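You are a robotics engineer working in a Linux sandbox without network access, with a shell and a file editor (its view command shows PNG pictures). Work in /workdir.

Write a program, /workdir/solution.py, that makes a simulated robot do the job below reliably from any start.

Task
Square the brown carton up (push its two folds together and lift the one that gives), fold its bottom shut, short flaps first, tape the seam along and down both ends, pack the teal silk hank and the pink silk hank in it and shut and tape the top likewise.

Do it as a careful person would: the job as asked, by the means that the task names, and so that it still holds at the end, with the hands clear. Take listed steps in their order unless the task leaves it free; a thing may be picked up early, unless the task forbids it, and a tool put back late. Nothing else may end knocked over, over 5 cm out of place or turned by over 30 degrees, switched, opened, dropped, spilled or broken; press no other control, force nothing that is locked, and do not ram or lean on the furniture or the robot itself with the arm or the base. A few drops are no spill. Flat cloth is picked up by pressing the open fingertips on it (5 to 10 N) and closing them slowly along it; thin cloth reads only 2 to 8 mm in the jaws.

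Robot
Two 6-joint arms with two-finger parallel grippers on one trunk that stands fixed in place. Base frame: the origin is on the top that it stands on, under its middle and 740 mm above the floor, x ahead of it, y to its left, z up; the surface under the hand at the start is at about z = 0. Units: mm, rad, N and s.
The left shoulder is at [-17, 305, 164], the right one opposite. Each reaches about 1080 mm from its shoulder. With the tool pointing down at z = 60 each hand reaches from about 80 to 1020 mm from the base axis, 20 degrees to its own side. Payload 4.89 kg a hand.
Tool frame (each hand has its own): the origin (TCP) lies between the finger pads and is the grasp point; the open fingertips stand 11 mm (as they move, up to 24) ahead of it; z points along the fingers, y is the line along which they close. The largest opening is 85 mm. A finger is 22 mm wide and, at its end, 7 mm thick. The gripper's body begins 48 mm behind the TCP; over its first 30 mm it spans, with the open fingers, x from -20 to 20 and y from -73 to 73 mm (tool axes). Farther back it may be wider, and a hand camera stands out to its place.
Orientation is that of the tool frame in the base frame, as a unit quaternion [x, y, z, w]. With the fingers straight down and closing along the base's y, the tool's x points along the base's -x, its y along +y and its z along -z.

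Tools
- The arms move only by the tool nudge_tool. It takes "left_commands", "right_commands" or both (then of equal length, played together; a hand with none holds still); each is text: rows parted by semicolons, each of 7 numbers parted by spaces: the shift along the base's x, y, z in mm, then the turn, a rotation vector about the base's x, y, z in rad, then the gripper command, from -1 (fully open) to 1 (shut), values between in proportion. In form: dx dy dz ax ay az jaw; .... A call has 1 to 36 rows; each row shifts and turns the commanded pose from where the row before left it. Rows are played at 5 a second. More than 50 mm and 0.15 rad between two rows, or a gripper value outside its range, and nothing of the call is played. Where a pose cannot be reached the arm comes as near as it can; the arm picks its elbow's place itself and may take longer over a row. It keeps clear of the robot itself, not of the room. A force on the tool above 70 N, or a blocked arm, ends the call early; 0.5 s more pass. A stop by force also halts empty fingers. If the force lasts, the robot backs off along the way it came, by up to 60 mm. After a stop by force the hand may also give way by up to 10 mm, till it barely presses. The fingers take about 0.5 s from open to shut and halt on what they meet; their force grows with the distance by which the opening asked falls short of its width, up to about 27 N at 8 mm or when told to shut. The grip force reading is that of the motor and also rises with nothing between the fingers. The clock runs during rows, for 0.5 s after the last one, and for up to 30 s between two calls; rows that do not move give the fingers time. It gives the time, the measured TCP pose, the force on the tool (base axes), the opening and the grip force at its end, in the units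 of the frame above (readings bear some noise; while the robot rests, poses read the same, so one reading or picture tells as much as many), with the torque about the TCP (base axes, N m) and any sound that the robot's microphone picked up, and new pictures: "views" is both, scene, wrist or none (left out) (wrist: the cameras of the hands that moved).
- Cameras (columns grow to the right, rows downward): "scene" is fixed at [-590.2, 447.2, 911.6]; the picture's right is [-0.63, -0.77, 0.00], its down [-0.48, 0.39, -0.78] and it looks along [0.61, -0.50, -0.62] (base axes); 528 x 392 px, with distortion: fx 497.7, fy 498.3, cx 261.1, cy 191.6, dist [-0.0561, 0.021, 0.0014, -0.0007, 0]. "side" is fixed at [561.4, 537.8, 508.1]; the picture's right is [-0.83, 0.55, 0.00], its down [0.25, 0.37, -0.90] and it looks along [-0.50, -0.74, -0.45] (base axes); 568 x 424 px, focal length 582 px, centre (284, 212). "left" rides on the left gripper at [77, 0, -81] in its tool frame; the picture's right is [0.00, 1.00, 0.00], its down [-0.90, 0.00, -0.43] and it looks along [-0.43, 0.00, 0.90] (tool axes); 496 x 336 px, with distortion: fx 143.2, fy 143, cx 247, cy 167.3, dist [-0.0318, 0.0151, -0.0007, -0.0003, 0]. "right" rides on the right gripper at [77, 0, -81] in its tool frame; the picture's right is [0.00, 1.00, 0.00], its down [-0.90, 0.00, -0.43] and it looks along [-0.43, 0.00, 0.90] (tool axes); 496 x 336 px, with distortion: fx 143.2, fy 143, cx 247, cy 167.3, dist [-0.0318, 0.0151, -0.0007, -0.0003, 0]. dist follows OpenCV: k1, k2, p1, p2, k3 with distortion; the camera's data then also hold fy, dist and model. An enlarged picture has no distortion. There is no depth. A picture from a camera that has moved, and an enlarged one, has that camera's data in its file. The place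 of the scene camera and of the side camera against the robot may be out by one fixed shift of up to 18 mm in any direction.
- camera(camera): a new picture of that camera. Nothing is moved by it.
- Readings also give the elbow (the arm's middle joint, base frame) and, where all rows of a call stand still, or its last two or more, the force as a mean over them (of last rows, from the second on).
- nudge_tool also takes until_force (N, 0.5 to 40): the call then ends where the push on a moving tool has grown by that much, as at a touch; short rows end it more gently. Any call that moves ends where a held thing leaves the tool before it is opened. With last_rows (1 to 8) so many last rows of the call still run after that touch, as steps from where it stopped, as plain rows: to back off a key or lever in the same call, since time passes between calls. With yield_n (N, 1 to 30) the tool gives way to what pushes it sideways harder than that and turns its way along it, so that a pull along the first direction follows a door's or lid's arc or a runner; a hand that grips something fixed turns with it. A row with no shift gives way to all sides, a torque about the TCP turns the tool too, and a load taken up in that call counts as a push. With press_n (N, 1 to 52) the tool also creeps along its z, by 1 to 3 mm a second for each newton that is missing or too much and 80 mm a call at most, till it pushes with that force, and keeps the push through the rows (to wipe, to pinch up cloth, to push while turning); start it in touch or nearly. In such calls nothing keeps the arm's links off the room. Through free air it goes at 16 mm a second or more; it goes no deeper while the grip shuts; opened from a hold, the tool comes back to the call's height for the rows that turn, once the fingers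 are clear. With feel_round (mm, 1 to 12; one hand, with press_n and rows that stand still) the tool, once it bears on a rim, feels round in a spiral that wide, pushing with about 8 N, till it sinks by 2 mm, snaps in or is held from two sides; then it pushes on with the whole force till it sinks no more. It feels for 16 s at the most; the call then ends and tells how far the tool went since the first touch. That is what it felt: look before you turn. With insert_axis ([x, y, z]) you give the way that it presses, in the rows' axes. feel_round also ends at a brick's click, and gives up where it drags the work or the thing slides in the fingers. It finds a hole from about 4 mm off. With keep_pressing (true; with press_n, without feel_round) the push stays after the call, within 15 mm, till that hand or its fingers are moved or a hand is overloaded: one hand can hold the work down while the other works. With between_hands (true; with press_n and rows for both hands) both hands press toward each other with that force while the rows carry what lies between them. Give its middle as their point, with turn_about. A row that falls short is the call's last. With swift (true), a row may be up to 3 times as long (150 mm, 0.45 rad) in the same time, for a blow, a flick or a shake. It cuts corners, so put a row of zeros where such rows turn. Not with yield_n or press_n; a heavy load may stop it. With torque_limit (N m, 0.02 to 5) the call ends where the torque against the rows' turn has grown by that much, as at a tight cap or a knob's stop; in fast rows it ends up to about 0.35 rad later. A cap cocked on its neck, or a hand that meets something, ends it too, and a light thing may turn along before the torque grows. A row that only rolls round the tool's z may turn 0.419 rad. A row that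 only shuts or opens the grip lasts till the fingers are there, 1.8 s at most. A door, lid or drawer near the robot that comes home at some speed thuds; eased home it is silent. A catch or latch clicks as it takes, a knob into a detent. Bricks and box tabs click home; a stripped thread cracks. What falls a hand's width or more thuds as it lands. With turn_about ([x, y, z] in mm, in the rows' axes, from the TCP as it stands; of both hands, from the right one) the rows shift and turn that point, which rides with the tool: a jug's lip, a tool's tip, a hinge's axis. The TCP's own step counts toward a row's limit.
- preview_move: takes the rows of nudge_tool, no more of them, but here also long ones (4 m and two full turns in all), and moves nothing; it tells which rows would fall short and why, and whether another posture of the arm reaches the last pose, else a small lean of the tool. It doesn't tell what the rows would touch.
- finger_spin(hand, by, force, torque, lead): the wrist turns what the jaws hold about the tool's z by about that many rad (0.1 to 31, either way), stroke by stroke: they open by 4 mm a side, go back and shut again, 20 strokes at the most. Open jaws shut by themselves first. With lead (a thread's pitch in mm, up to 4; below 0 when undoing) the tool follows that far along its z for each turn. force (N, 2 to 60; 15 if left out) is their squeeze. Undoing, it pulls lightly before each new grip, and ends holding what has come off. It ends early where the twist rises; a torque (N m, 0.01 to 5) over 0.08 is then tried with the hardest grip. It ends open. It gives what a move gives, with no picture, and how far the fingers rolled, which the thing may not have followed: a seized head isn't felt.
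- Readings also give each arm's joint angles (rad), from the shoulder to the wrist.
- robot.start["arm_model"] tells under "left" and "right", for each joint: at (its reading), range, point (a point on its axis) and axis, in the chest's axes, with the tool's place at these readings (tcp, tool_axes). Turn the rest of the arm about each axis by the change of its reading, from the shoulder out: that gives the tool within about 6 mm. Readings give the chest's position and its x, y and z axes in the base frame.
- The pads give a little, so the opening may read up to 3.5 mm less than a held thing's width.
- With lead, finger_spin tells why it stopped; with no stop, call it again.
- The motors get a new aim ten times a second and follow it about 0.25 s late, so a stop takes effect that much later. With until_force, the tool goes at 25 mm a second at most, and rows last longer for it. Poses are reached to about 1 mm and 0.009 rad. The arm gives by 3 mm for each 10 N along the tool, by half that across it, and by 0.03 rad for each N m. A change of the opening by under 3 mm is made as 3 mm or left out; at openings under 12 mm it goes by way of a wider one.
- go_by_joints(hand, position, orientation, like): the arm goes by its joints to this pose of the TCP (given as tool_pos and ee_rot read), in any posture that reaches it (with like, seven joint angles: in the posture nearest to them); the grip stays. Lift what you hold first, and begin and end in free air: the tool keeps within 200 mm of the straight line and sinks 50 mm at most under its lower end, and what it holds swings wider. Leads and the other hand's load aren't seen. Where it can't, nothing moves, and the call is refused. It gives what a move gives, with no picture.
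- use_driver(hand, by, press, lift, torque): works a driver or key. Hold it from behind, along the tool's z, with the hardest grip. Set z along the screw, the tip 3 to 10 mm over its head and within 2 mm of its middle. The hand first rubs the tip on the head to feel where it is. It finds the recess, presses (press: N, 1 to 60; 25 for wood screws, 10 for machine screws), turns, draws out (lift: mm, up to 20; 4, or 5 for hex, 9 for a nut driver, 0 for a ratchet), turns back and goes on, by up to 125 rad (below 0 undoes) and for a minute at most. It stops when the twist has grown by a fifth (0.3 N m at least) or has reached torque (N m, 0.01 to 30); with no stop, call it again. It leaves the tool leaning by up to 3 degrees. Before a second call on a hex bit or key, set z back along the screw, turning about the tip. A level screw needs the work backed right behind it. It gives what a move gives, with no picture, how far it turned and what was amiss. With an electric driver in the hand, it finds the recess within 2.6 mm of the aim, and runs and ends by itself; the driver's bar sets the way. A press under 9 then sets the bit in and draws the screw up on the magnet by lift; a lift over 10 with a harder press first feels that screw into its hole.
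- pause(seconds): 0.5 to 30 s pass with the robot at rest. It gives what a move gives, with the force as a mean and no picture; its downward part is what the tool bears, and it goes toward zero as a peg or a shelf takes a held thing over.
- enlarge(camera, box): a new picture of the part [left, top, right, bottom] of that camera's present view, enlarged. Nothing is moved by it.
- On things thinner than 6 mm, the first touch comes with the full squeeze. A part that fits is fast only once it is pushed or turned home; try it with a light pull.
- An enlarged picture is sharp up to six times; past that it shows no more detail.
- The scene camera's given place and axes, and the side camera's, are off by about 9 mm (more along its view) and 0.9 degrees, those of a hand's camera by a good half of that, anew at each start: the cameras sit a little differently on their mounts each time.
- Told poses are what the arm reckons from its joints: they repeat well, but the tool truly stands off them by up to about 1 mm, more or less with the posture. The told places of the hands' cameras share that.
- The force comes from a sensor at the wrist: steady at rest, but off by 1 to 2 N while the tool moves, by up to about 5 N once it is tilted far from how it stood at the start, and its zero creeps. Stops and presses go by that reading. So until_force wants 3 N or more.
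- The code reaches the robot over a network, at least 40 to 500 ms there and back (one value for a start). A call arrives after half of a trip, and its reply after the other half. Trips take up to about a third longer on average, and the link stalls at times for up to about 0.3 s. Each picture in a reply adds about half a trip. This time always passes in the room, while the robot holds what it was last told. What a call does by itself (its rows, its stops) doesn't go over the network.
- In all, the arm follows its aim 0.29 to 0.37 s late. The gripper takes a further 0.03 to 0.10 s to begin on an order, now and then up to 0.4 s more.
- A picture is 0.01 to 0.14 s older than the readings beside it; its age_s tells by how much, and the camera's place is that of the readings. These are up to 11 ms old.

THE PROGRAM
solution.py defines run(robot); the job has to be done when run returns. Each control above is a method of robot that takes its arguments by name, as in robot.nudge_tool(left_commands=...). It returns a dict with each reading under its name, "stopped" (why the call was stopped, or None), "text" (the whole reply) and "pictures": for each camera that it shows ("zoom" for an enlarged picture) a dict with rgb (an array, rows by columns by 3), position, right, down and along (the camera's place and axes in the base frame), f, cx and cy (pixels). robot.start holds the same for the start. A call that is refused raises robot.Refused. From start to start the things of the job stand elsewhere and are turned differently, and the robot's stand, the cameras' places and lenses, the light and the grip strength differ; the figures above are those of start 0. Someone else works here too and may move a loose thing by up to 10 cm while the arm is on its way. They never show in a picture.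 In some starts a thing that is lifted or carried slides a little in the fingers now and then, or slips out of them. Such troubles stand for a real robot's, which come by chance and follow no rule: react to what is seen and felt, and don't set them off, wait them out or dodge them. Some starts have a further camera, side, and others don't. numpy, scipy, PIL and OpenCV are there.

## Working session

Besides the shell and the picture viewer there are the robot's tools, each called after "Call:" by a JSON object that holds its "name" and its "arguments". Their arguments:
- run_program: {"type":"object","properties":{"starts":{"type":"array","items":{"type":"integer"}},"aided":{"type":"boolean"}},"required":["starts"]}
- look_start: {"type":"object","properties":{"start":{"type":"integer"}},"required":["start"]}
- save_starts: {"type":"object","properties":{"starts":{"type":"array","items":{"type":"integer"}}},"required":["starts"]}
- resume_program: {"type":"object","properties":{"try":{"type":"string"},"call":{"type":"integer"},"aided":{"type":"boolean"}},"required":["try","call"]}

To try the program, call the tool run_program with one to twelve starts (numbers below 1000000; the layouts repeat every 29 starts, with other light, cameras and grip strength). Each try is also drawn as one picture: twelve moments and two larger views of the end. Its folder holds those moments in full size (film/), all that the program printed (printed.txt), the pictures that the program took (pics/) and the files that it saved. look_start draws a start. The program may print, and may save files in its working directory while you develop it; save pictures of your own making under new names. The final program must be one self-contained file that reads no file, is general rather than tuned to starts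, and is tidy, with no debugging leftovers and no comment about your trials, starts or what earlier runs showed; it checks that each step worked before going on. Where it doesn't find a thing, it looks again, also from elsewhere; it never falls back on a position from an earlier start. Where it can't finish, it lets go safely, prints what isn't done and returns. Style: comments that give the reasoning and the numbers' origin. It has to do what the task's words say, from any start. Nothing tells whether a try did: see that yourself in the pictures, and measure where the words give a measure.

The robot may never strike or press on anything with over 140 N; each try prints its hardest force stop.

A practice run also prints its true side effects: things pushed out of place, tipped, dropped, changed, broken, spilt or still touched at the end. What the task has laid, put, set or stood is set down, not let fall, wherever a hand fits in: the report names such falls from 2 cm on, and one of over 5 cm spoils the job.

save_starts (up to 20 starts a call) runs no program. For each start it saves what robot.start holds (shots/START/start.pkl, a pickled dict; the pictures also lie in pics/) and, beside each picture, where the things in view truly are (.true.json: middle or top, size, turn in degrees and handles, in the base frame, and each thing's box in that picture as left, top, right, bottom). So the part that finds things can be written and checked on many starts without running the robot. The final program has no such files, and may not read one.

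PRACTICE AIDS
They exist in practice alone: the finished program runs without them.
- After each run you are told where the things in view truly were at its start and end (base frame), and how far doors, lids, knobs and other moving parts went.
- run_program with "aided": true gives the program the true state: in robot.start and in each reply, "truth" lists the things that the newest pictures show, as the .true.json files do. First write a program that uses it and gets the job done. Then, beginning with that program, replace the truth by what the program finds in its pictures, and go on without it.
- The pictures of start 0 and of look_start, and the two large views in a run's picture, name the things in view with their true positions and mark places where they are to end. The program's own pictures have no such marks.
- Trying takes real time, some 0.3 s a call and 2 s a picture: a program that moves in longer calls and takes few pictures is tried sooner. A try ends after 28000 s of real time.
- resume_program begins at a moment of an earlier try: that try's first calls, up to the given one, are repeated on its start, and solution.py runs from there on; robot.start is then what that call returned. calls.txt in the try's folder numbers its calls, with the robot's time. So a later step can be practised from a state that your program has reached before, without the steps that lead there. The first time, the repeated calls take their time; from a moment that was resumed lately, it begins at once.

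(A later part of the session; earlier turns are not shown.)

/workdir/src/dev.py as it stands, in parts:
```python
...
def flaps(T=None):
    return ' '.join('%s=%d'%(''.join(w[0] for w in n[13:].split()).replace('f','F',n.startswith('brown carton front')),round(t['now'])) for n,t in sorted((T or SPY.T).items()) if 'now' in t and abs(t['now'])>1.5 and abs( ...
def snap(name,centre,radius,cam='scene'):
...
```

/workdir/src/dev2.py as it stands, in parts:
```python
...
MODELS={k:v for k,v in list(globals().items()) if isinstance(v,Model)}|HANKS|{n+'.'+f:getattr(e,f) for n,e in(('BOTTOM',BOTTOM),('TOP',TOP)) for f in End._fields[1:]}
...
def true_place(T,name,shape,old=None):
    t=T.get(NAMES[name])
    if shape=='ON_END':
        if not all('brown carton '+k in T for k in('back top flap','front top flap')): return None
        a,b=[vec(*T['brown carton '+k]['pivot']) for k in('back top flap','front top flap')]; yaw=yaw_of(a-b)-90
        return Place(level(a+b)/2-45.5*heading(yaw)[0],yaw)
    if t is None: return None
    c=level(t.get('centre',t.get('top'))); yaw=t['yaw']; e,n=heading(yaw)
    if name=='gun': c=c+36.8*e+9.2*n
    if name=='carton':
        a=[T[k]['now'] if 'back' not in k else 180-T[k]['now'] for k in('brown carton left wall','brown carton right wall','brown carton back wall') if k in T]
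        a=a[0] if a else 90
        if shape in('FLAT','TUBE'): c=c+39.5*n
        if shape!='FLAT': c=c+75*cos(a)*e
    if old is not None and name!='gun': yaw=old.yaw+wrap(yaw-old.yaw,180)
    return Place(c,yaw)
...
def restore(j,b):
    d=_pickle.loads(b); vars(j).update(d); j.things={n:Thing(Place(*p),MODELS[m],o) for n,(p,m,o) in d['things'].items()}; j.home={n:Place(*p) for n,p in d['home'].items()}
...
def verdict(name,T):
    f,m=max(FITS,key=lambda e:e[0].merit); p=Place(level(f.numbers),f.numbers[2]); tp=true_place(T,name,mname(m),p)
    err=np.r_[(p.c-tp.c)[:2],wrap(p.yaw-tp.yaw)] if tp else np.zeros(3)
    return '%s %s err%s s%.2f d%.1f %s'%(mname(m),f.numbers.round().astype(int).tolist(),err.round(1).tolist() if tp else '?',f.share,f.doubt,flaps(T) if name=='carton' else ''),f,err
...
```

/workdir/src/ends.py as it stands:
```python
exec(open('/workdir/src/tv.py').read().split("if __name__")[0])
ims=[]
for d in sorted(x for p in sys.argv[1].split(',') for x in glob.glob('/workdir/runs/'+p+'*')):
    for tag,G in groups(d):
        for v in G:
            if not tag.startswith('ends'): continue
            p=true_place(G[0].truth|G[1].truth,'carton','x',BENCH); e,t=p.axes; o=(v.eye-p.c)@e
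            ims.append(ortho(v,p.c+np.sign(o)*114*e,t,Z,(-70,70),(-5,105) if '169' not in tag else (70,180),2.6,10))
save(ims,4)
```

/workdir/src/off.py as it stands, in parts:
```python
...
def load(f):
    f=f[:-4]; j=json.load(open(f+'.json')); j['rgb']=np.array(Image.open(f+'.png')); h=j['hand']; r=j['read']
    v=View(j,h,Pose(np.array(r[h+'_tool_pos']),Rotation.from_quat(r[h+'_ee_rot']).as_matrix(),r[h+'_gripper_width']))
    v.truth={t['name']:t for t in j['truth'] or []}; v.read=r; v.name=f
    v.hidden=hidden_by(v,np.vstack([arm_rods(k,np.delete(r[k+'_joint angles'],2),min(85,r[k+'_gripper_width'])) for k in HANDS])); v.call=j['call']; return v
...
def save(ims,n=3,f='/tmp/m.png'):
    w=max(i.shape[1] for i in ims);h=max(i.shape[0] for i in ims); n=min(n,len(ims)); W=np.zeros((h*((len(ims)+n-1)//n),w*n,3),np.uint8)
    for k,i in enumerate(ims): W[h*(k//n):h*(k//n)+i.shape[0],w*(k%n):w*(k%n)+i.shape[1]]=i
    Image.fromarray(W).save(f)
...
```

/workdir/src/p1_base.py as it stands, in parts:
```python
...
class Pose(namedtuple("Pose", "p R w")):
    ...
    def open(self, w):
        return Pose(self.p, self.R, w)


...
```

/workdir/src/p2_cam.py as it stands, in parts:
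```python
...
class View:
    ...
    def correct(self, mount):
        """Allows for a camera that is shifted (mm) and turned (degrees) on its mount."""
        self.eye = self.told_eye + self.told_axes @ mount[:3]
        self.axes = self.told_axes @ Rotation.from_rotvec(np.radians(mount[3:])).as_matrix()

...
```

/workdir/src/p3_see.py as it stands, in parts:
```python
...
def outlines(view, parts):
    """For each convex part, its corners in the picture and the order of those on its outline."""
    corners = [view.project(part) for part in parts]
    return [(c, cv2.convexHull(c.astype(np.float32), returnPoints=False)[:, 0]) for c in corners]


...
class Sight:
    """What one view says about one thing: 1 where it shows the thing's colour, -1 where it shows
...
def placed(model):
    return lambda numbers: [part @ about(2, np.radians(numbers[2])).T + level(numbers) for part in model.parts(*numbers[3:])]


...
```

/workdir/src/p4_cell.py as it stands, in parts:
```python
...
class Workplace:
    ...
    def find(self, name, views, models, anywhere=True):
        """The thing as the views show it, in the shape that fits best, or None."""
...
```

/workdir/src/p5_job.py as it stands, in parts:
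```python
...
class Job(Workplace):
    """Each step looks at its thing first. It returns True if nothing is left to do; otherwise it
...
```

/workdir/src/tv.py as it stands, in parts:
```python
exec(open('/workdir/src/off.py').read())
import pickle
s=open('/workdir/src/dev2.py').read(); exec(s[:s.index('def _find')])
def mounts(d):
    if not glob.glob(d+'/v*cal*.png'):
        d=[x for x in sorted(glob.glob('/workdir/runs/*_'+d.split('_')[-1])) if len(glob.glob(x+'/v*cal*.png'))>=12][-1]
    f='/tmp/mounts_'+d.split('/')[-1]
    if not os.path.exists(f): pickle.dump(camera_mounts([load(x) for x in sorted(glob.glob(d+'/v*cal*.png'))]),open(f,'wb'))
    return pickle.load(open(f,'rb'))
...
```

```bash
cd /workdir/src && cat off.py ed.py dry.py ../mont.py; nproc; W=150 ./show 061 | head -150
```

```text
import glob,json,sys,time,os
from PIL import Image
for f in ('p1_base','p2_cam','p3_see','p4_cell','p5_job'):
    if os.path.exists(f'/workdir/src/{f}.py'): exec(open(f'/workdir/src/{f}.py').read())
np.set_printoptions(suppress=True, precision=2, linewidth=200)
def load(f):
    f=f[:-4]; j=json.load(open(f+'.json')); j['rgb']=np.array(Image.open(f+'.png')); h=j['hand']; r=j['read']
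    v=View(j,h,Pose(np.array(r[h+'_tool_pos']),Rotation.from_quat(r[h+'_ee_rot']).as_matrix(),r[h+'_gripper_width']))
    v.truth={t['name']:t for t in j['truth'] or []}; v.read=r; v.name=f
    v.hidden=hidden_by(v,np.vstack([arm_rods(k,np.delete(r[k+'_joint angles'],2),min(85,r[k+'_gripper_width'])) for k in HANDS])); v.call=j['call']; return v
def ortho(v,o,a,b,ra,rb,s=3,grid=20):
    u=np.arange(ra[0],ra[1],1/s); w=np.arange(rb[1],rb[0],-1/s)
    m=v.project(np.array(o)+u[None,:,None]*np.array(a)+w[:,None,None]*np.array(b)).astype(np.float32)
    im=cv2.remap(v.rgb,m[...,0],m[...,1],cv2.INTER_LINEAR); ov=im.copy()
    if grid:
        for t in range(int(np.ceil(ra[0]/grid))*grid,ra[1],grid):
            x=int((t-ra[0])*s); cv2.line(ov,(x,0),(x,im.shape[0]),(255,255,255),1); [cv2.putText(i,str(t),(x+2,12),0,0.4,(255,255,0)) for i in(im,ov)]
        for t in range(int(np.ceil(rb[0]/grid))*grid,rb[1],grid):
            y=int((rb[1]-t)*s); cv2.line(ov,(0,y),(im.shape[1],y),(255,255,255),1); [cv2.putText(i,str(t),(2,y-2),0,0.4,(255,255,0)) for i in(im,ov)]
    return cv2.addWeighted(im,0.7,ov,0.3,0)
def save(ims,n=3,f='/tmp/m.png'):
    w=max(i.shape[1] for i in ims);h=max(i.shape[0] for i in ims); n=min(n,len(ims)); W=np.zeros((h*((len(ims)+n-1)//n),w*n,3),np.uint8)
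    for k,i in enumerate(ims): W[h*(k//n):h*(k//n)+i.shape[0],w*(k%n):w*(k%n)+i.shape[1]]=i
    Image.fromarray(W).save(f)
sys.path.insert(0,'/workdir/dev'); from lay import layout
def ed(f,*prs):
    s=open('/workdir/src/'+f).read()
    for a,b in zip(prs[::2],prs[1::2]):
        assert s.count(a)==1,(s.count(a),a); s=s.replace(a,b)
    open('/workdir/src/'+f,'w').write(s)
def between(f,a,b,new):
    s=open('/workdir/src/'+f).read(); i=s.index(a); j=s.index(b,i+1) if b else len(s)
    open('/workdir/src/'+f,'w').write(s[:i]+new+s[j:])
import pickle,sys,runpy,numpy as np,glob,json,os
from scipy.spatial.transform import Rotation as Rot
s=sys.argv[1]
os.makedirs('/tmp/dry',exist_ok=True); os.chdir('/tmp/dry')
G=runpy.run_path('/workdir/solution.py')
class Fake:
    Refused=ValueError
    def __init__(z):
        z.start=pickle.load(open(f'/workdir/shots/{s}/start.pkl','rb'))
        z.start['truth']=list({t['name']:t for f in glob.glob(f'/workdir/shots/{s}/pics/*.true.json') for t in json.load(open(f))['things']}.values())
        z.pics=z.start['pictures']; z.tr=z.start['truth']; z.s=dict(z.start)
        if len(sys.argv)>2:
            d=glob.glob(f'/workdir/runs/{sys.argv[2]}*')[0]; r,T=pickle.load(open(d+'/last.pkl','rb')); z.s.update(r); z.tr=z.s['truth']=list(T.values()); z.start=z.s
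        z.s['text']='t:'; z.s['stopped']=None
    def nudge_tool(z,**k):
        z.s=dict(z.s)
        for h in('left','right'):
            n=0
            rows=list(filter(None,k.get(h+'_commands','').split(';')))
            for r in rows[:(len(rows)+1)//2] if k.get('until_force',99)<10 else rows:
                m=3 if k.get('swift') else 1
                r=np.array(r.split(),float); assert np.linalg.norm(r[:3])<=50*m and np.linalg.norm(r[3:6])<=.15*m; n+=1
                z.s[h+'_tool_pos']=np.array(z.s[h+'_tool_pos'])+r[:3]; z.s[h+'_ee_rot']=(Rot.from_rotvec(r[3:6])*Rot.from_quat(z.s[h+'_ee_rot'])).as_quat(); z.s[h+'_gripper_width']=max(22,42.5*(1-r[6]))
            if n:
                N=n; q=G['inverse'](h,G['Pose'](z.s[h+'_tool_pos'],Rot.from_quat(z.s[h+'_ee_rot']).as_matrix(),0)); z.s[h+'_joint angles']=np.insert(q,2,0)
        z.s['t']+=N*.2+.8; z.s['stopped']='as was asked' if k.get('until_force',99)<10 else None
        return z.s
    def pause(z,**k): return z.s
    def camera(z,camera,**k): p=z.pics[camera]; return {'pictures':{camera:p,'zoom':p},'truth':z.tr}
    enlarge=camera
G['run'](Fake())
import sys
from PIL import Image, ImageDraw
out=sys.argv[1]; fs=sys.argv[3:]; n=min(len(fs),int(sys.argv[2]))
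ims=[Image.open(f).convert('RGB') for f in fs]
w=max(i.width for i in ims); h=max(i.height for i in ims)
W=Image.new('RGB',(w*n,h*((len(ims)+n-1)//n)))
for k,i in enumerate(ims):
    ImageDraw.Draw(i).text((3,3),fs[k].split('/')[-1],fill=(255,255,0))
    W.paste(i,(w*(k%n),h*(k//n)))
W.save(out)
2
== runs/061_start11
0#1 1#19 2#35
  near#71 NONE FLAT [429, -126, -73] err[-4.0, 1.8, 0.0] s0.35 d1.0 lw=2
  TROUBLE#71 Trouble('the carton has moved') [('open_carton', 1141), ('square', 1192)]
  near#80 NONE FLAT [427, -126, -73] err[-5.3, 1.4, 0.4] s0.28 d0.8 lw=2
  near#97 NONE TUBE [434, -122, -77, 84] err[0.8, 5.3, -4.1] s0.49 d0.7 lw=82
  near#112 NONE BOTTOM.open [432, -121, -72, 90, 6, 5, -1, -1] err[-0.4, 0.5, 0.2] s0.49 d0.6 
  TROUBLE#112 Trouble('the carton has moved') [('open_carton', 1145), ('centre_carton', 1234)]
  near#121 NONE BOTTOM.open [432, -121, -72, 90, 6, 5, 0, -2] err[-0.4, 0.7, 0.1] s0.51 d0.6  3#129 4#150
  grip#178 [-201.9   32.4    0.8   44.2]
  grip#181 [-201.8   32.     1.4   44. ]
  look#188  BOTTOM.shut [456, 5, 2, 90, 77, 78, 79, 90] err[-2.6, -0.6, -0.1] s0.70 d0.2 
     vivid [0.23, 0.39, 0.4, 0.39, 0.38, 0.37]
     vivid [0.27, 0.26, 0.25, 0.25, 0.26, 0.27]
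     vivid [0.27, 0.3, 0.33, 0.35, 0.36, 0.35]
     vivid [0.32, 0.3, 0.31, 0.31, 0.31, 0.3]
   taped [np.float64(1.0), np.float64(1.0), np.float64(1.0), np.float64(1.0)] 5#192 6#227
  look#231 NONE teal hank [187, 112, -30, 33] err[-1.5, -1.3, -1.8] s0.38 d0.6 
  look#235 NONE teal hank [187, 112, -29, 33] err[-1.6, -1.3, -0.8] s0.40 d0.4 
  look#257 NONE teal hank [189, 113, -26, 33] err[-0.3, 0.2, 1.6] s0.36 d0.6 
  near#260 NONE teal hank [189, 113, -29, 37] err[0.5, 0.0, -0.7] s0.45 d0.8 
  TROUBLE#260 Trouble('the teal hank has moved') [('pack', 1430)]
  look#269 NONE teal hank [188, 112, -29, 34] err[-1.3, -0.5, -0.8] s0.31 d0.7 
  look#273 NONE teal hank [187, 112, -29, 33] err[-1.7, -1.2, -0.8] s0.36 d0.4 
  look#295 NONE teal hank [188, 111, -29, 34] err[-0.8, -1.6, -0.9] s0.34 d0.7 
  near#298 NONE teal hank [189, 113, -28, 37] err[0.2, 0.0, -0.5] s0.44 d0.8 
  look#309 NONE teal hank [486, 2, 91, 35] err[-2.5, 0.1, 1.9] s0.29 d0.7 
  look#312 NONE teal hank [486, 2, 90, 34] err[-2.6, -0.3, 0.8] s0.33 d0.5 
  look#330  teal hank [486, 0, 89, 33] err[-2.7, -1.6, 0.2] s0.55 d1.4 
  look#333 NONE teal hank [486, 1, 91, 35] err[-3.1, -0.8, 1.7] s0.30 d0.6  7#333
  look#341 NONE pink hank [227, 187, -28, 34] err[-0.6, -2.0, -0.4] s0.34 d0.7 
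  look#346 NONE pink hank [227, 187, -28, 33] err[-0.9, -2.0, -0.4] s0.38 d0.4 
  look#368 NONE pink hank [227, 187, -28, 34] err[-0.6, -2.4, -0.4] s0.36 d0.7 
  near#371 NONE pink hank [226, 189, -27, 32] err[-1.5, -0.4, 0.7] s0.42 d0.8 
  TROUBLE#371 Trouble('the pink hank has moved') [('pack', 1430)]
  look#381 NONE pink hank [228, 188, -26, 34] err[-0.2, -1.3, 2.5] s0.43 d0.6 
  look#386 NONE pink hank [227, 187, -28, 34] err[-0.9, -2.2, -0.3] s0.38 d0.4 
  look#408 NONE pink hank [227, 187, -28, 33] err[-0.6, -2.4, -0.4] s0.34 d0.7 
  near#411 NONE pink hank [226, 189, -27, 33] err[-1.6, -0.1, 0.9] s0.41 d0.8 
  look#422 NONE pink hank [433, 4, 89, 36] err[-2.8, -0.0, -1.2] s0.43 d0.6 
  look#425 NONE pink hank [434, 4, 90, 35] err[-1.6, -0.2, 0.4] s0.29 d0.5 
  look#443  pink hank [434, 4, 90, 35] err[-2.3, -0.3, -0.3] s0.58 d1.3 
  look#446 NONE pink hank [434, 3, 90, 37] err[-2.3, -0.7, -0.2] s0.40 d0.6  8#446 9#470
  grip#484 [-199.9   32.4    0.3   45.1]
  grip#487 [-200.6   32.1    2.2   44.5]
     vivid [0.26, 0.39, 0.4, 0.4, 0.38, 0.37]
     vivid [0.32, 0.31, 0.31, 0.31, 0.29, 0.28]
     vivid [0.25, 0.29, 0.33, 0.35, 0.36, 0.36]
     vivid [0.32, 0.31, 0.3, 0.29, 0.28, 0.29]
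   taped [np.float64(1.0), np.float64(1.0), np.float64(1.0), np.float64(1.0)] 10#498 11#516 12#534
END 551 1162s 
== runs/061_start2
0#1
  look#19  LEAFLET [490, -243, -98] err[-4.3, -0.6, 0.7] s0.78 d0.4 
  look#19  GUN [215, -539, -1] err[-4.9, -1.1, 0.5] s0.82 d0.8  1#19
  look#35 NONE LEAFLET [624, 320, -90] err[-2.3, -5.0, 0.5] s1.00 d316.2  2#39
  near#46 NONE FLAT [167, -176, -85] err[3.3, -2.2, -0.6] s0.49 d0.5 lw=2
  TROUBLE#46 Trouble('the carton has moved') [('open_carton', 1137), ('pull_carton_out', 1160)]
  near#55 NONE FLAT [166, -176, -85] err[3.1, -1.9, -0.6] s0.49 d0.5 lw=2
  near#83 NONE FLAT [430, -124, -72] err[-1.5, -0.1, -0.4] s0.46 d1.2 lw=2
  TROUBLE#83 Trouble('the carton has moved') [('open_carton', 1141), ('square', 1192)]
  near#92 NONE FLAT [427, -124, -72] err[-4.8, -0.1, 0.3] s0.39 d0.7 lw=2
  look#105  TUBE [434, -126, -72, 82] err[0.5, -0.4, -0.3] s0.66 d0.3 lw=81
  near#109 NONE TUBE [438, -127, -71, 82] err[5.0, -1.6, 1.2] s0.45 d0.7 lw=81 3#131 4#151
  grip#179 [-202.4   33.4    1.7   45.4]
  grip#182 [-202.1   32.9    1.3   45. ]
     vivid [0.28, 0.39, 0.4, 0.39, 0.38, 0.36]
     vivid [-0.01, 0.0, -0.01, -0.0, -0.01, -0.01]
     vivid [0.19, 0.24, 0.29, 0.3, 0.32, 0.31]
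     vivid [0.2, 0.2, 0.18, 0.19, 0.19, 0.2]
   taped [np.float64(1.0), np.float64(0.0), np.float64(1.0), np.float64(1.0)]
  look#197  GUN [522, -451, -69] err[0.4, -0.2, 1.2] s0.69 d0.4 
  TROUBLE#206 Dropped('the right hand lost what it held') [('seal', 1344), ('tape', 1376)]
     vivid [0.32, 0.39, 0.39, 0.39, 0.38, 0.35]
     vivid [-0.01, -0.01, -0.01, -0.01, -0.0, -0.0]
     vivid [0.17, 0.24, 0.28, 0.3, 0.32, 0.31]
     vivid [0.18, 0.18, 0.19, 0.2, 0.21, 0.21]
   taped [np.float64(1.0), np.float64(0.0), np.float64(1.0), np.float64(1.0)]
  look#219  GUN [569, -229, -51] err[1.6, -1.8, 0.2] s0.66 d0.4 
  grip#246 [-202.1   33.1    1.2   45.3]
  grip#249 [-202.8   33.     1.6   44.8]
     vivid [0.28, 0.38, 0.39, 0.39, 0.37, 0.36]
     vivid [-0.01, -0.01, -0.01, -0.01, -0.01, -0.0]
     vivid [0.21, 0.24, 0.28, 0.31, 0.32, 0.31]
     vivid [0.19, 0.18, 0.19, 0.19, 0.19, 0.2]
   taped [np.float64(1.0), np.float64(0.0), np.float64(1.0), np.float64(1.0)]
  grip#274 [-202.1   33.7   -0.    41.8]
  grip#277 [-201.7   33.2   -1.1   41.9]
     vivid [0.27, 0.39, 0.4, 0.39, 0.38, 0.36]
     vivid [-0.01, -0.01, -0.01, -0.0, -0.01, -0.01]
     vivid [0.19, 0.25, 0.28, 0.3, 0.33, 0.31]
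     vivid [0.2, 0.17, 0.19, 0.19, 0.19, 0.19]
   taped [np.float64(1.0), np.float64(0.0), np.float64(1.0), np.float64(1.0)]
  TROUBLE#301 Dropped('the right hand lost what it held') [('seal', 1344), ('tape', 1376)]
  look#309 NONE GUN [387, 189, -178] err[-252.2, 299.7, -100.0] s0.34 d3.0 
  look#312 NONE GUN [470, 126, -227] err[-169.2, 236.7, -148.6] s0.09 d1.5 
  look#330 NONE GUN [575, -24, 12] err? s0.11 d2.6 
  TROUBLE#330 Trouble('the gun is nowhere to be seen') [('seal', 1343), ('drag_gun', 1086)]
  look#335 NONE GUN [653, -106, -77] err[13.0, 5.4, 0.7] s0.26 d0.6 
  look#338 NONE GUN [564, 62, 109] err[-75.5, 172.8, -173.2] s0.11 d0.7 
  look#356 NONE GUN [562, -30, 9] err? s0.12 d2.9 
  TROUBLE#356 Trouble('the gun is nowhere to be seen') [('seal', 1343), ('drag_gun', 1086)]
  look#361 NONE GUN [652, -106, -78] err[12.8, 5.2, 0.4] s0.27 d0.6 
  look#364 NONE GUN [564, 63, 109] err[-75.6, 173.9, -173.4] s0.09 d0.8 
  look#382 NONE GUN [581, -20, 14] err? s0.12 d2.3 
  TROUBLE#382 Trouble('the gun is nowhere to be seen') [('seal', 1343), ('drag_gun', 1086)]
  look#387 NONE GUN [652, -106, -78] err[12.6, 5.3, 0.3] s0.25 d0.6 
  look#390 NONE GUN [567, 62, 107] err[-72.2, 173.5, -174.6] s0.12 d0.8 
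  look#408 NONE GUN [570, -33, 7] err? s0.12 d3.1 
  TROUBLE#408 Trouble('the gun is nowhere to be seen') [('seal', 1343), ('drag_gun', 1086)]
Could not tape the bottom: the gun is nowhere to be seen. Not done: tape the bottom, turn the carton over, pack the teal hank, pack the pink hank, fol
END 411 884s 
== runs/061_start4
0#1 1#19 2#35
  near#86 NONE FLAT [428, -124, -72] err[-3.4, 1.0, -0.2] s0.31 d1.0 lw=2
  TROUBLE#86 Trouble('the carton has moved') [('open_carton', 1141), ('square', 1192)]
  look#108  TUBE [432, -129, -72, 81] err[-0.1, -0.0, -0.0] s0.69 d0.3 lw=80
  near#112 NONE TUBE [433, -126, -74, 85] err[0.7, 3.2, -1.5] s0.35 d0.8 lw=80 3#135 4#155
     vivid [0.33, 0.39, 0.39, 0.39, 0.38, 0.37]
     vivid [0.27, 0.25, 0.24, 0.24, 0.24, 0.26]
     vivid [0.21, 0.3, 0.34, 0.35, 0.36, 0.36]
     vivid [0.28, 0.26, 0.27, 0.25, 0.25, 0.25]
   taped [np.float64(1.0), np.float64(1.0), np.float64(1.0), np.float64(1.0)] 5#197 6#232
  look#236 NONE teal hank [234, 166, -64, 30] err[1.8, 1.1, -1.2] s0.35 d0.6 
  look#241 NONE teal hank [233, 166, -64, 31] err[1.0, 0.8, -1.1] s0.33 d0.5 
  look#263 NONE teal hank [231, 164, -60, 29] err[-0.7, -0.6, 2.9] s0.34 d0.6 
  near#266 NONE teal hank [231, 166, -64, 39] err[-1.1, 1.1, -1.2] s0.43 d0.8 
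  TROUBLE#266 Trouble('the teal hank has moved') [('pack', 1430)]
  look#275 NONE teal hank [234, 166, -65, 30] err[1.6, 1.2, -1.6] s0.36 d0.6 
  look#280 NONE teal hank [233, 166, -64, 30] err[1.3, 1.1, -1.2] s0.34 d0.5 
  look#302 NONE teal hank [233, 165, -64, 30] err[1.1, 0.3, -1.3] s0.34 d0.7 
  near#305 NONE teal hank [231, 167, -64, 38] err[-1.5, 1.8, -0.9] s0.42 d0.8 
  look#316 NONE teal hank [491, 40, 89, 32] err[0.7, 0.9, -0.7] s0.26 d0.7 
  look#319 NONE teal hank [488, 39, 91, 32] err[-2.4, 0.1, 1.2] s0.27 d0.5 
  look#337  teal hank [488, 36, 90, 32] err[-2.1, -2.6, 0.1] s0.55 d1.4 
  look#340 NONE teal hank [488, 39, 91, 33] err[-2.5, -0.3, 1.2] s0.29 d0.6  7#340
  look#347 NONE pink hank [158, 127, -64, 30] err[1.6, 0.6, -1.1] s0.41 d0.6 
  look#351 NONE pink hank [157, 127, -64, 29] err[0.8, 0.5, -0.7] s0.33 d0.5 
  look#373 NONE pink hank [157, 126, -63, 29] err[0.7, 0.3, -0.4] s0.32 d0.8 
  near#376 NONE pink hank [154, 127, -64, 39] err[-1.9, 1.4, -1.0] s0.51 d0.7 
  TROUBLE#376 Trouble('the pink hank has moved') [('pack', 1430)]
  look#385 NONE pink hank [158, 127, -64, 30] err[1.6, 0.6, -1.1] s0.40 d0.6 
  look#389 NONE pink hank [157, 127, -63, 29] err[0.7, 0.6, -0.4] s0.31 d0.5 
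  look#411 NONE pink hank [158, 127, -64, 29] err[1.7, 0.6, -1.5] s0.39 d0.6 
  near#414 NONE pink hank [154, 127, -64, 38] err[-1.9, 1.4, -1.0] s0.50 d0.7 
  look#425 NONE pink hank [434, 40, 92, 32] err[-1.0, 0.8, 1.9] s0.31 d0.7 
  look#428 NONE pink hank [434, 40, 92, 33] err[-0.7, 1.2, 2.2] s0.27 d0.5 
  look#446  pink hank [433, 36, 91, 35] err[-1.5, -3.3, 1.1] s0.59 d1.3 
  look#449 NONE pink hank [434, 40, 91, 33] err[-0.7, 0.7, 0.8] s0.29 d0.7  8#449 9#473
     vivid [0.34, 0.36, 0.35, 0.34, 0.34, 0.35]
```

```bash
cd /workdir/runs; for s in 2 4 11 7; do echo == $s; grep -E 'tape:|grip#' 061_start$s/log.txt | cut -c1-200 | head -20; done; ls 061_start2 | head -30; ls 061_start2/film 061_start2/pics | head -40
```

```text
== 2
#172 374.6 seal:1344/tape:1372 l[ 0.1 -1.   0.4] w64 r[ 0.6 -2.1  1.4] w49 
#173 375.9 seal:1344/tape:1372 l[ 0.1 -1.2  0.3] w64 r[ 0.5 -2.1  1.4] w49 
#174 378.3 seal:1344/tape:1372 l[ 0.2 -0.9  0.4] w64 r[ 0.4 -2.2  1.5] w49 
#176 383.9 seal:1344/tape:1373 l[ 0.1 -0.4 15.6] w67 r[ 0.8 -2.5  1.7] w49 
#177 385.6 seal:1344/tape:1374 r[-0.4 -2.7  3.3] w22 
#178 389.5 seal:1344/tape:1376 r[-5.5 -0.5 -5.6] w22 
  grip#179 [-202.4   33.4    1.7   45.4]
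#180 398.1 seal:1344/tape:1388 l[ 0.3 -0.2  0.5] w82 r[-4.  -0.1  2.9] w22  heard: rip, rip, rip
#181 400.4 seal:1344/tape:1388 l[-2.8 -0.3 14.7] w83 
  grip#182 [-202.1   32.9    1.3   45. ]
#183 409.0 seal:1344/tape:1398 r[-6.8 -0.8 -5.7] w22  heard: rip, rip, rip, snap
#184 414.1 seal:1344/tape:1398 r[ 1.1 -2.5 -1.8] w22 
#185 415.8 seal:1344/tape:1400 r[ 1.1 -2.5  2. ] w45 
#186 417.4 seal:1344/tape:1401 l[-0.4  0.3  0.3] w85 r[ 0.5 -3.1  1.4] w45 
#201 450.6 seal:1344/tape:1372 l[-0.1 -0.8  0.2] w64 r[ 1.  -2.2  0.9] w50 
#202 453.0 seal:1344/tape:1372 l[ 0.3 -0.6  0.9] w64 r[ 0.5 -2.2  1.5] w50 
#204 458.0 seal:1344/tape:1373 l[ 0.8  0.4 17.2] w67 r[ 0.8 -3.1  1.4] w50 
#205 459.6 seal:1344/tape:1374 r[-0.2 -3.2  2.1] w22 
#206 462.8 seal:1344/tape:1376 r[-3.6 -0.5 -2. ] w0 row 10 (right hand): LEFTed
#240 534.8 seal:1344/tape:1372 l[ 0.6 -0.3 -0.2] w63 r[ 0.7 -1.9  1.3] w50 
== 4
#177 341.9 seal:1344/tape:1372 l[0.6 0.3 1. ] w64 r[-0.7 -0.3  1.3] w50 
#178 344.2 seal:1344/tape:1372 l[-0.3 -0.6  1.1] w64 r[-0.6  0.1  1.1] w50 
#180 348.8 seal:1344/tape:1373 l[ 1.1 -0.3 15.4] w66 r[-0.7  0.3  1.9] w50 
#181 350.3 seal:1344/tape:1374 r[-0.9 -0.1  2. ] w22 
#182 354.0 seal:1344/tape:1376 r[ 1.1  2.5 -4.1] w22 
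  grip#183 [-197.3   32.1    2.    37.6]
#184 362.3 seal:1344/tape:1388 l[-1.5  0.3  1.4] w82 r[2.7 2.9 6.3] w22  heard: rip, rip, rip
#185 364.4 seal:1344/tape:1388 l[-2.8 -0.4 17.6] w82 
  grip#186 [-197.1   31.7    1.8   37.8]
#187 372.7 seal:1344/tape:1398 r[ 1.3  3.6 -4.3] w22  heard: rip, rip, rip, rip, snap
#188 377.6 seal:1344/tape:1398 r[-0.5 -0.5  0.6] w22 
#189 379.1 seal:1344/tape:1400 r[-0.5  0.2  2.3] w46 
#190 380.7 seal:1344/tape:1401 l[-1.2 -1.2  1. ] w84 r[-0.8 -0.2  1.6] w46 
#497 881.2 seal:1344/tape:1372 l[ 0.7 -0.2  0.8] w64 r[-1.3  0.3  1.3] w50 
#498 882.9 seal:1344/tape:1372 l[ 0.3 -0.9  0.3] w64 r[-1.3 -0.7  1.8] w50 
#500 887.5 seal:1344/tape:1373 l[ 2.2  0.2 16.9] w66 r[-1.3 -0.2  1.8] w50 
#501 889.0 seal:1344/tape:1374 r[-0.2 -1.5  2. ] w22 
#502 893.1 seal:1344/tape:1376 r[ 1.4  2.2 -3.9] w22 
  grip#503 [-198.3   32.3    1.2   39.2]
#504 901.4 seal:1344/tape:1388 l[-0.3 -0.3  1.7] w82 r[3.1 1.6 8.1] w22  heard: rip, snap, rip, rip, rip
== 11
#171 374.3 seal:1344/tape:1372 l[ 0.1  0.8 -0.5] w63 r[1.3 0.5 0.6] w49 
#172 375.7 seal:1344/tape:1372 l[ 0.   0.5 -0.2] w63 r[1.2 0.5 0.4] w49 
#173 378.2 seal:1344/tape:1372 l[-0.3  1.1 -0.8] w63 r[1.8 0.5 1.5] w49 
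#175 383.4 seal:1344/tape:1373 l[ 3.2  1.7 13.7] w65 r[1.8 0.7 1.4] w49 
#176 385.4 seal:1344/tape:1374 r[0.8 0.4 3.5] w22 
#177 389.4 seal:1344/tape:1376 r[-1.8 -1.1 -4. ] w22 
  grip#178 [-201.9   32.4    0.8   44.2]
#179 398.4 seal:1344/tape:1388 l[-1.  -0.2  0.1] w82 r[-0.1 -0.5  6.9] w22  heard: rip, rip, rip
#180 400.2 seal:1344/tape:1388 l[-2.2 -0.8 14.2] w81 
  grip#181 [-201.8   32.     1.4   44. ]
#182 409.0 seal:1344/tape:1398 r[-1.8 -1.5 -4.8] w22  heard: rip, rip, rip, rip, snap
#183 414.1 seal:1344/tape:1398 r[ 2.1  1.4 -2.7] w22 
#184 415.9 seal:1344/tape:1400 r[1.9 1.2 1.5] w45 
#185 417.7 seal:1344/tape:1401 l[-1.1 -0.4  0.8] w84 r[1.8 0.6 0.7] w45 
#478 977.2 seal:1344/tape:1372 l[ 0.7  1.7 -0.9] w66 r[1.5 0.8 1.3] w50 
#479 979.2 seal:1344/tape:1372 l[-0.5  1.5 -0.7] w66 r[1.9 0.8 1.6] w50 
#481 984.5 seal:1344/tape:1373 l[ 1.9  1.  14.7] w65 r[1.5 0.9 1.6] w50 
#482 986.3 seal:1344/tape:1374 r[0.6 0.  5.3] w22 
#483 990.7 seal:1344/tape:1376 r[-1.5 -1.1 -4. ] w22 
  grip#484 [-199.9   32.4    0.3   45.1]
== 7
#172 329.8 seal:1344/tape:1372 l[-0.6 -1.5 -0.4] w64 r[1.  1.  0.3] w50 
#173 332.1 seal:1344/tape:1372 l[-0.7 -1.3 -0.3] w64 r[1.  1.5 0.8] w50 
#175 336.6 seal:1344/tape:1373 l[ 3.  -1.6 14.3] w67 r[0.8 1.2 0.8] w50 
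#176 338.2 seal:1344/tape:1374 r[0.7 1.  0.8] w22 
#177 342.0 seal:1344/tape:1376 r[-1.6 -0.7 -2.9] w22 
  grip#178 [-201.    31.4    1.5   43.4]
#179 350.3 seal:1344/tape:1388 l[-0.4  0.3  0.8] w82 r[ 0.3 -0.6  8. ] w22  heard: rip, rip, rip
#180 352.4 seal:1344/tape:1388 l[-0.5 -0.8 16.7] w83 
  grip#181 [-200.7   31.2    1.8   43.3]
#182 360.8 seal:1344/tape:1398 r[-1.6 -1.1 -3.5] w22  heard: rip, rip, rip, rip, snap
#183 365.7 seal:1344/tape:1398 r[ 1.   1.5 -2.3] w22 
#184 367.2 seal:1344/tape:1400 r[0.9 0.9 1.5] w45 
#185 368.7 seal:1344/tape:1401 l[-0.2  0.4  1.1] w84 r[1.3 1.  0.6] w45 
calls.txt
film
film.png
finds.pkl
last.pkl
log.txt
pics
printed.txt
solution.py
state_1.txt
state_102.txt
state_116.txt
state_128.txt
state_131.txt
state_138.txt
state_148.txt
state_151.txt
state_164.txt
state_186.txt
state_19.txt
state_208.txt
state_228.txt
state_253.txt
state_281.txt
state_303.txt
state_31.txt
state_332.txt
state_358.txt
state_384.txt
state_39.txt
061_start2/film:
00_0s.png
01_45s.png
02_76s.png
03_122s.png
04_155s.png
05_201s.png
06_254s.png
07_328s.png
08_422s.png
09_588s.png
10_729s.png
11_884s.png

061_start2/pics:
000_left.json
000_left.png
000_right.json
000_right.png
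000_scene.json
000_scene.png
000_side.json
000_side.png
003_left.json
003_left.png
004_right.json
004_right.png
007_left.json
007_left.png
008_right.json
008_right.png
010_left.json
010_left.png
011_right.json
011_right.png
014_left.json
014_left.png
015_right.json
015_right.png
018_left.json
```

```bash
cd /workdir/runs/061_start2; ls v19* v29* v3[0-3]* | grep png | tr '\n' ' '; python3 ../../mont.py /tmp/m.png 3 $(ls v*is_taped.png | head -2) $(ls v*is_taped.png | tail -2) $(ls v30*gun.png v31[12]*gun.png| head -4) film/11_884s.png
```

```text
v192_l_is_taped.png v193_r_is_taped.png v195_r_gun.png v197_r_gun.png v199_l_carton.png v290_r_gun.png v292_r_gun.png v294_l_carton.png v295_r_carton.png v298_r_gun.png v305_l_carton.png v306_r_carton.png v308_l_gun.png v309_r_gun.png v311_l_gun.png v312_r_gun.png v314_l_sweep.png v315_r_sweep.png v317_l_sweep.png v318_r_sweep.png v320_l_sweep.png v321_r_sweep.png v323_l_sweep.png v324_r_sweep.png v326_l_sweep.png v327_r_sweep.png v329_l_sweep.png v330_r_sweep.png v334_l_gun.png v335_r_gun.png v337_l_gun.png v338_r_gun.png 
```

View /tmp/m.png

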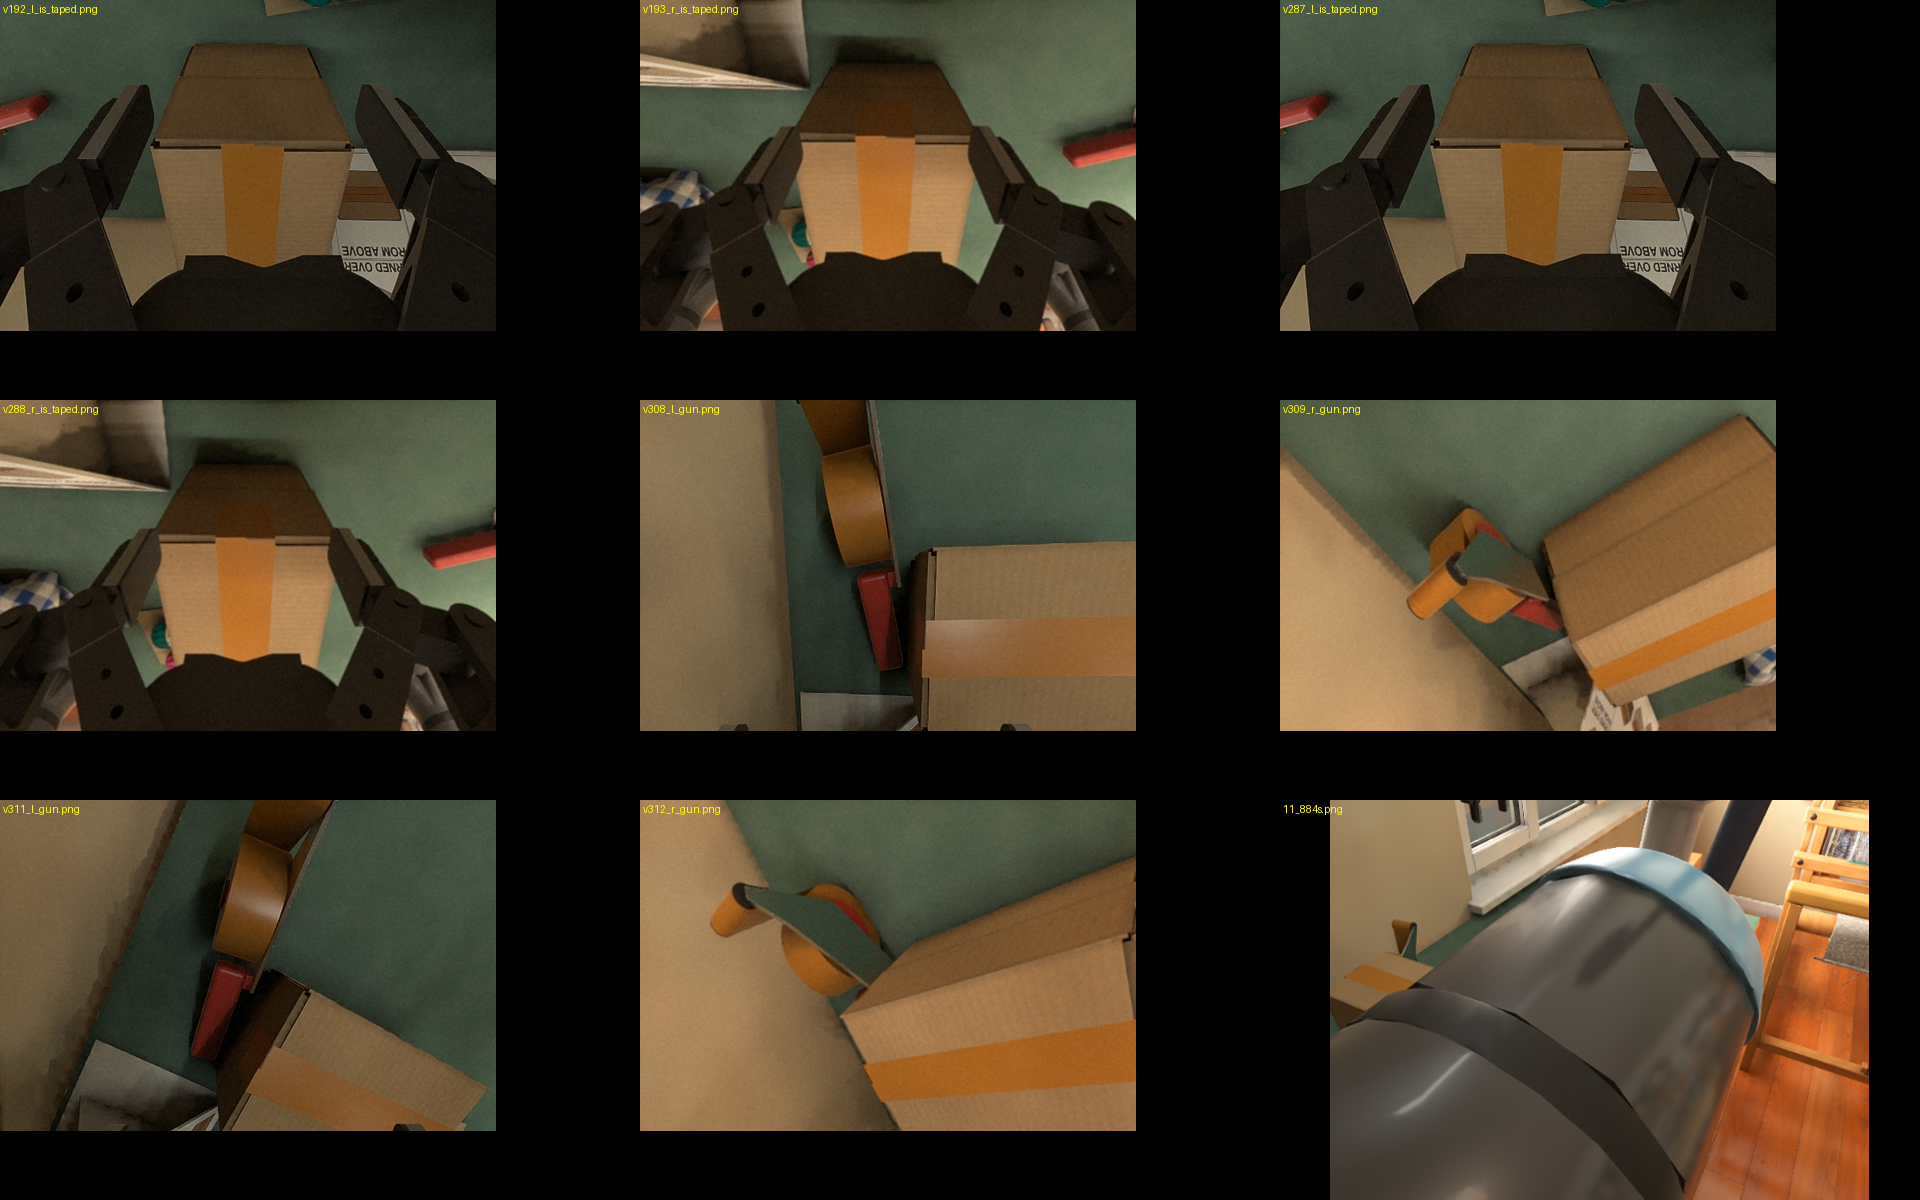

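```bash
cd /workdir/src; rm tv.py ends.py; cat >> off.py <<'E'
import pickle as _pickle
def flaps(T=None):
    return ' '.join('%s=%d'%(''.join(w[0] for w in n[13:].split()).replace('f','F',n.startswith('brown carton front')),round(t['now'])) for n,t in sorted(T.items()) if 'now' in t and abs(t['now'])>1.5 and abs(t['now']-90)>1.5 and n[13:] not in('back wall','right wall'))
exec(open('/workdir/src/dev2.py').read().split('#HOOKS')[0])
def finds(run):
    for d in sorted(glob.glob('/workdir/runs/'+run)):
        for name,calls,models,anywhere,st in _pickle.load(open(d+'/finds.pkl','rb')):
            def get(name=name,calls=calls,models=models,st=st,d=d,anywhere=anywhere):
                j=Job.__new__(Job); restore(j,st); vs=[load(glob.glob(d+'/v%03d_*.png'%c)[0]) for c in calls]; T={}
                for v in vs: v.correct(j.mounts[v.hand]); T.update(v.truth)
                return j,vs,[MODELS[m] if anywhere else MODELS[m]._replace(own=o) for m,o in models],T
            yield d.split('/')[-1],name,calls,[m for m,_ in models],anywhere,get
def overlay(v,parts,sight=None,reach=5):
    im=v.rgb.copy()
    if sight is not None: im[~sight.known]=im[~sight.known]*.6+(0,0,50)
    for c,o in outlines(v,parts): cv2.polylines(im,[np.clip(c[o]*8,-1e5,1e5).astype(np.int32)],True,(255,255,255),1,cv2.LINE_AA,3)
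    return im
E
cat > /tmp/a.py <<'E'
exec(open('/workdir/src/off.py').read())
ims=[]
for d,name,calls,ms,anywhere,get in finds('061_start11'):
    if calls[-1] in (71,97,112,188,231,260,309,371):
        j,vs,models,T=get(); FITS.clear(); r=j.find(name,vs,models,anywhere); text,f,err=verdict(name,T); print(d,calls,text)
        m=max(FITS,key=lambda e:e[0].merit)[1]
        for v in vs: ims.append(overlay(v,placed(m)(f.numbers),Sight(v,m.colour)))
save(ims,4)
print(T.keys())
print(json.load(open('/workdir/runs/061_start2/v308_l_gun.json'))['truth'])
E
python3 /tmp/a.py | cut -c1-3000 | grep -v "^\[{" ; python3 -c "
import json
for f in ('v308_l_gun','v290_r_gun'): print([t for t in json.load(open('/workdir/runs/061_start2/%s.json'%f))['truth'] if 'gun' in t['name']])"
```

```text
061_start11 [70, 71] FLAT [432, -125, -74] err[-0.3, 2.8, -0.8] s0.49 d0.7 lw=2
061_start11 [96, 97] TUBE [433, -122, -77, 84] err[0.6, 5.4, -4.3] s0.50 d0.7 lw=82
061_start11 [111, 112] BOTTOM.open [432, -121, -72, 90, 6, 5, 3, -1] err[0.2, 0.6, -0.2] s0.46 d0.7 
061_start11 [187, 188] BOTTOM.shut [456, 5, 2, 90, 77, 78, 79, 90] err[-2.6, -0.6, -0.1] s0.70 d0.2 
061_start11 [229, 231] teal hank [187, 112, -30, 33] err[-1.5, -1.3, -1.8] s0.38 d0.6 
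061_start11 [260] teal hank [189, 113, -29, 42] err[0.3, -0.0, -0.6] s0.45 d0.8 
061_start11 [308, 309] teal hank [486, 2, 91, 35] err[-2.5, 0.1, 1.9] s0.29 d0.7 
061_start11 [371] pink hank [227, 189, -28, 39] err[-1.3, -0.4, 0.4] s0.54 d0.7 
dict_keys(['brown carton', 'teal silk hank', 'brown carton inside', 'pink silk hank', 'order board', 'blue towel', 'brown carton right top flap', 'brown carton right wall', 'brown carton back top flap', 'brown carton back wall', 'brown carton right bottom flap', 'brown carton back bottom flap', 'brown carton front bottom flap', 'red tape gun', 'brown carton front top flap', 'brown carton left bottom flap'])
[{'name': 'red tape gun', 'centre': [623.0, -77.0, 49.0], 'size': [307.0, 125.0, 58.0], 'yaw': -78.0, 'tilt': 90, 'foot_top_z': [-64.0, 163.0], 'handles': [[604.0, 15.0, 32.0]]}]
[{'name': 'red tape gun', 'centre': [500.0, -420.0, 29.0], 'size': [307.0, 125.0, 58.0], 'yaw': -70.0, 'tilt': 0, 'foot_top_z': [0.0, 58.0], 'handles': [[452.0, -338.0, 29.0]]}]
```

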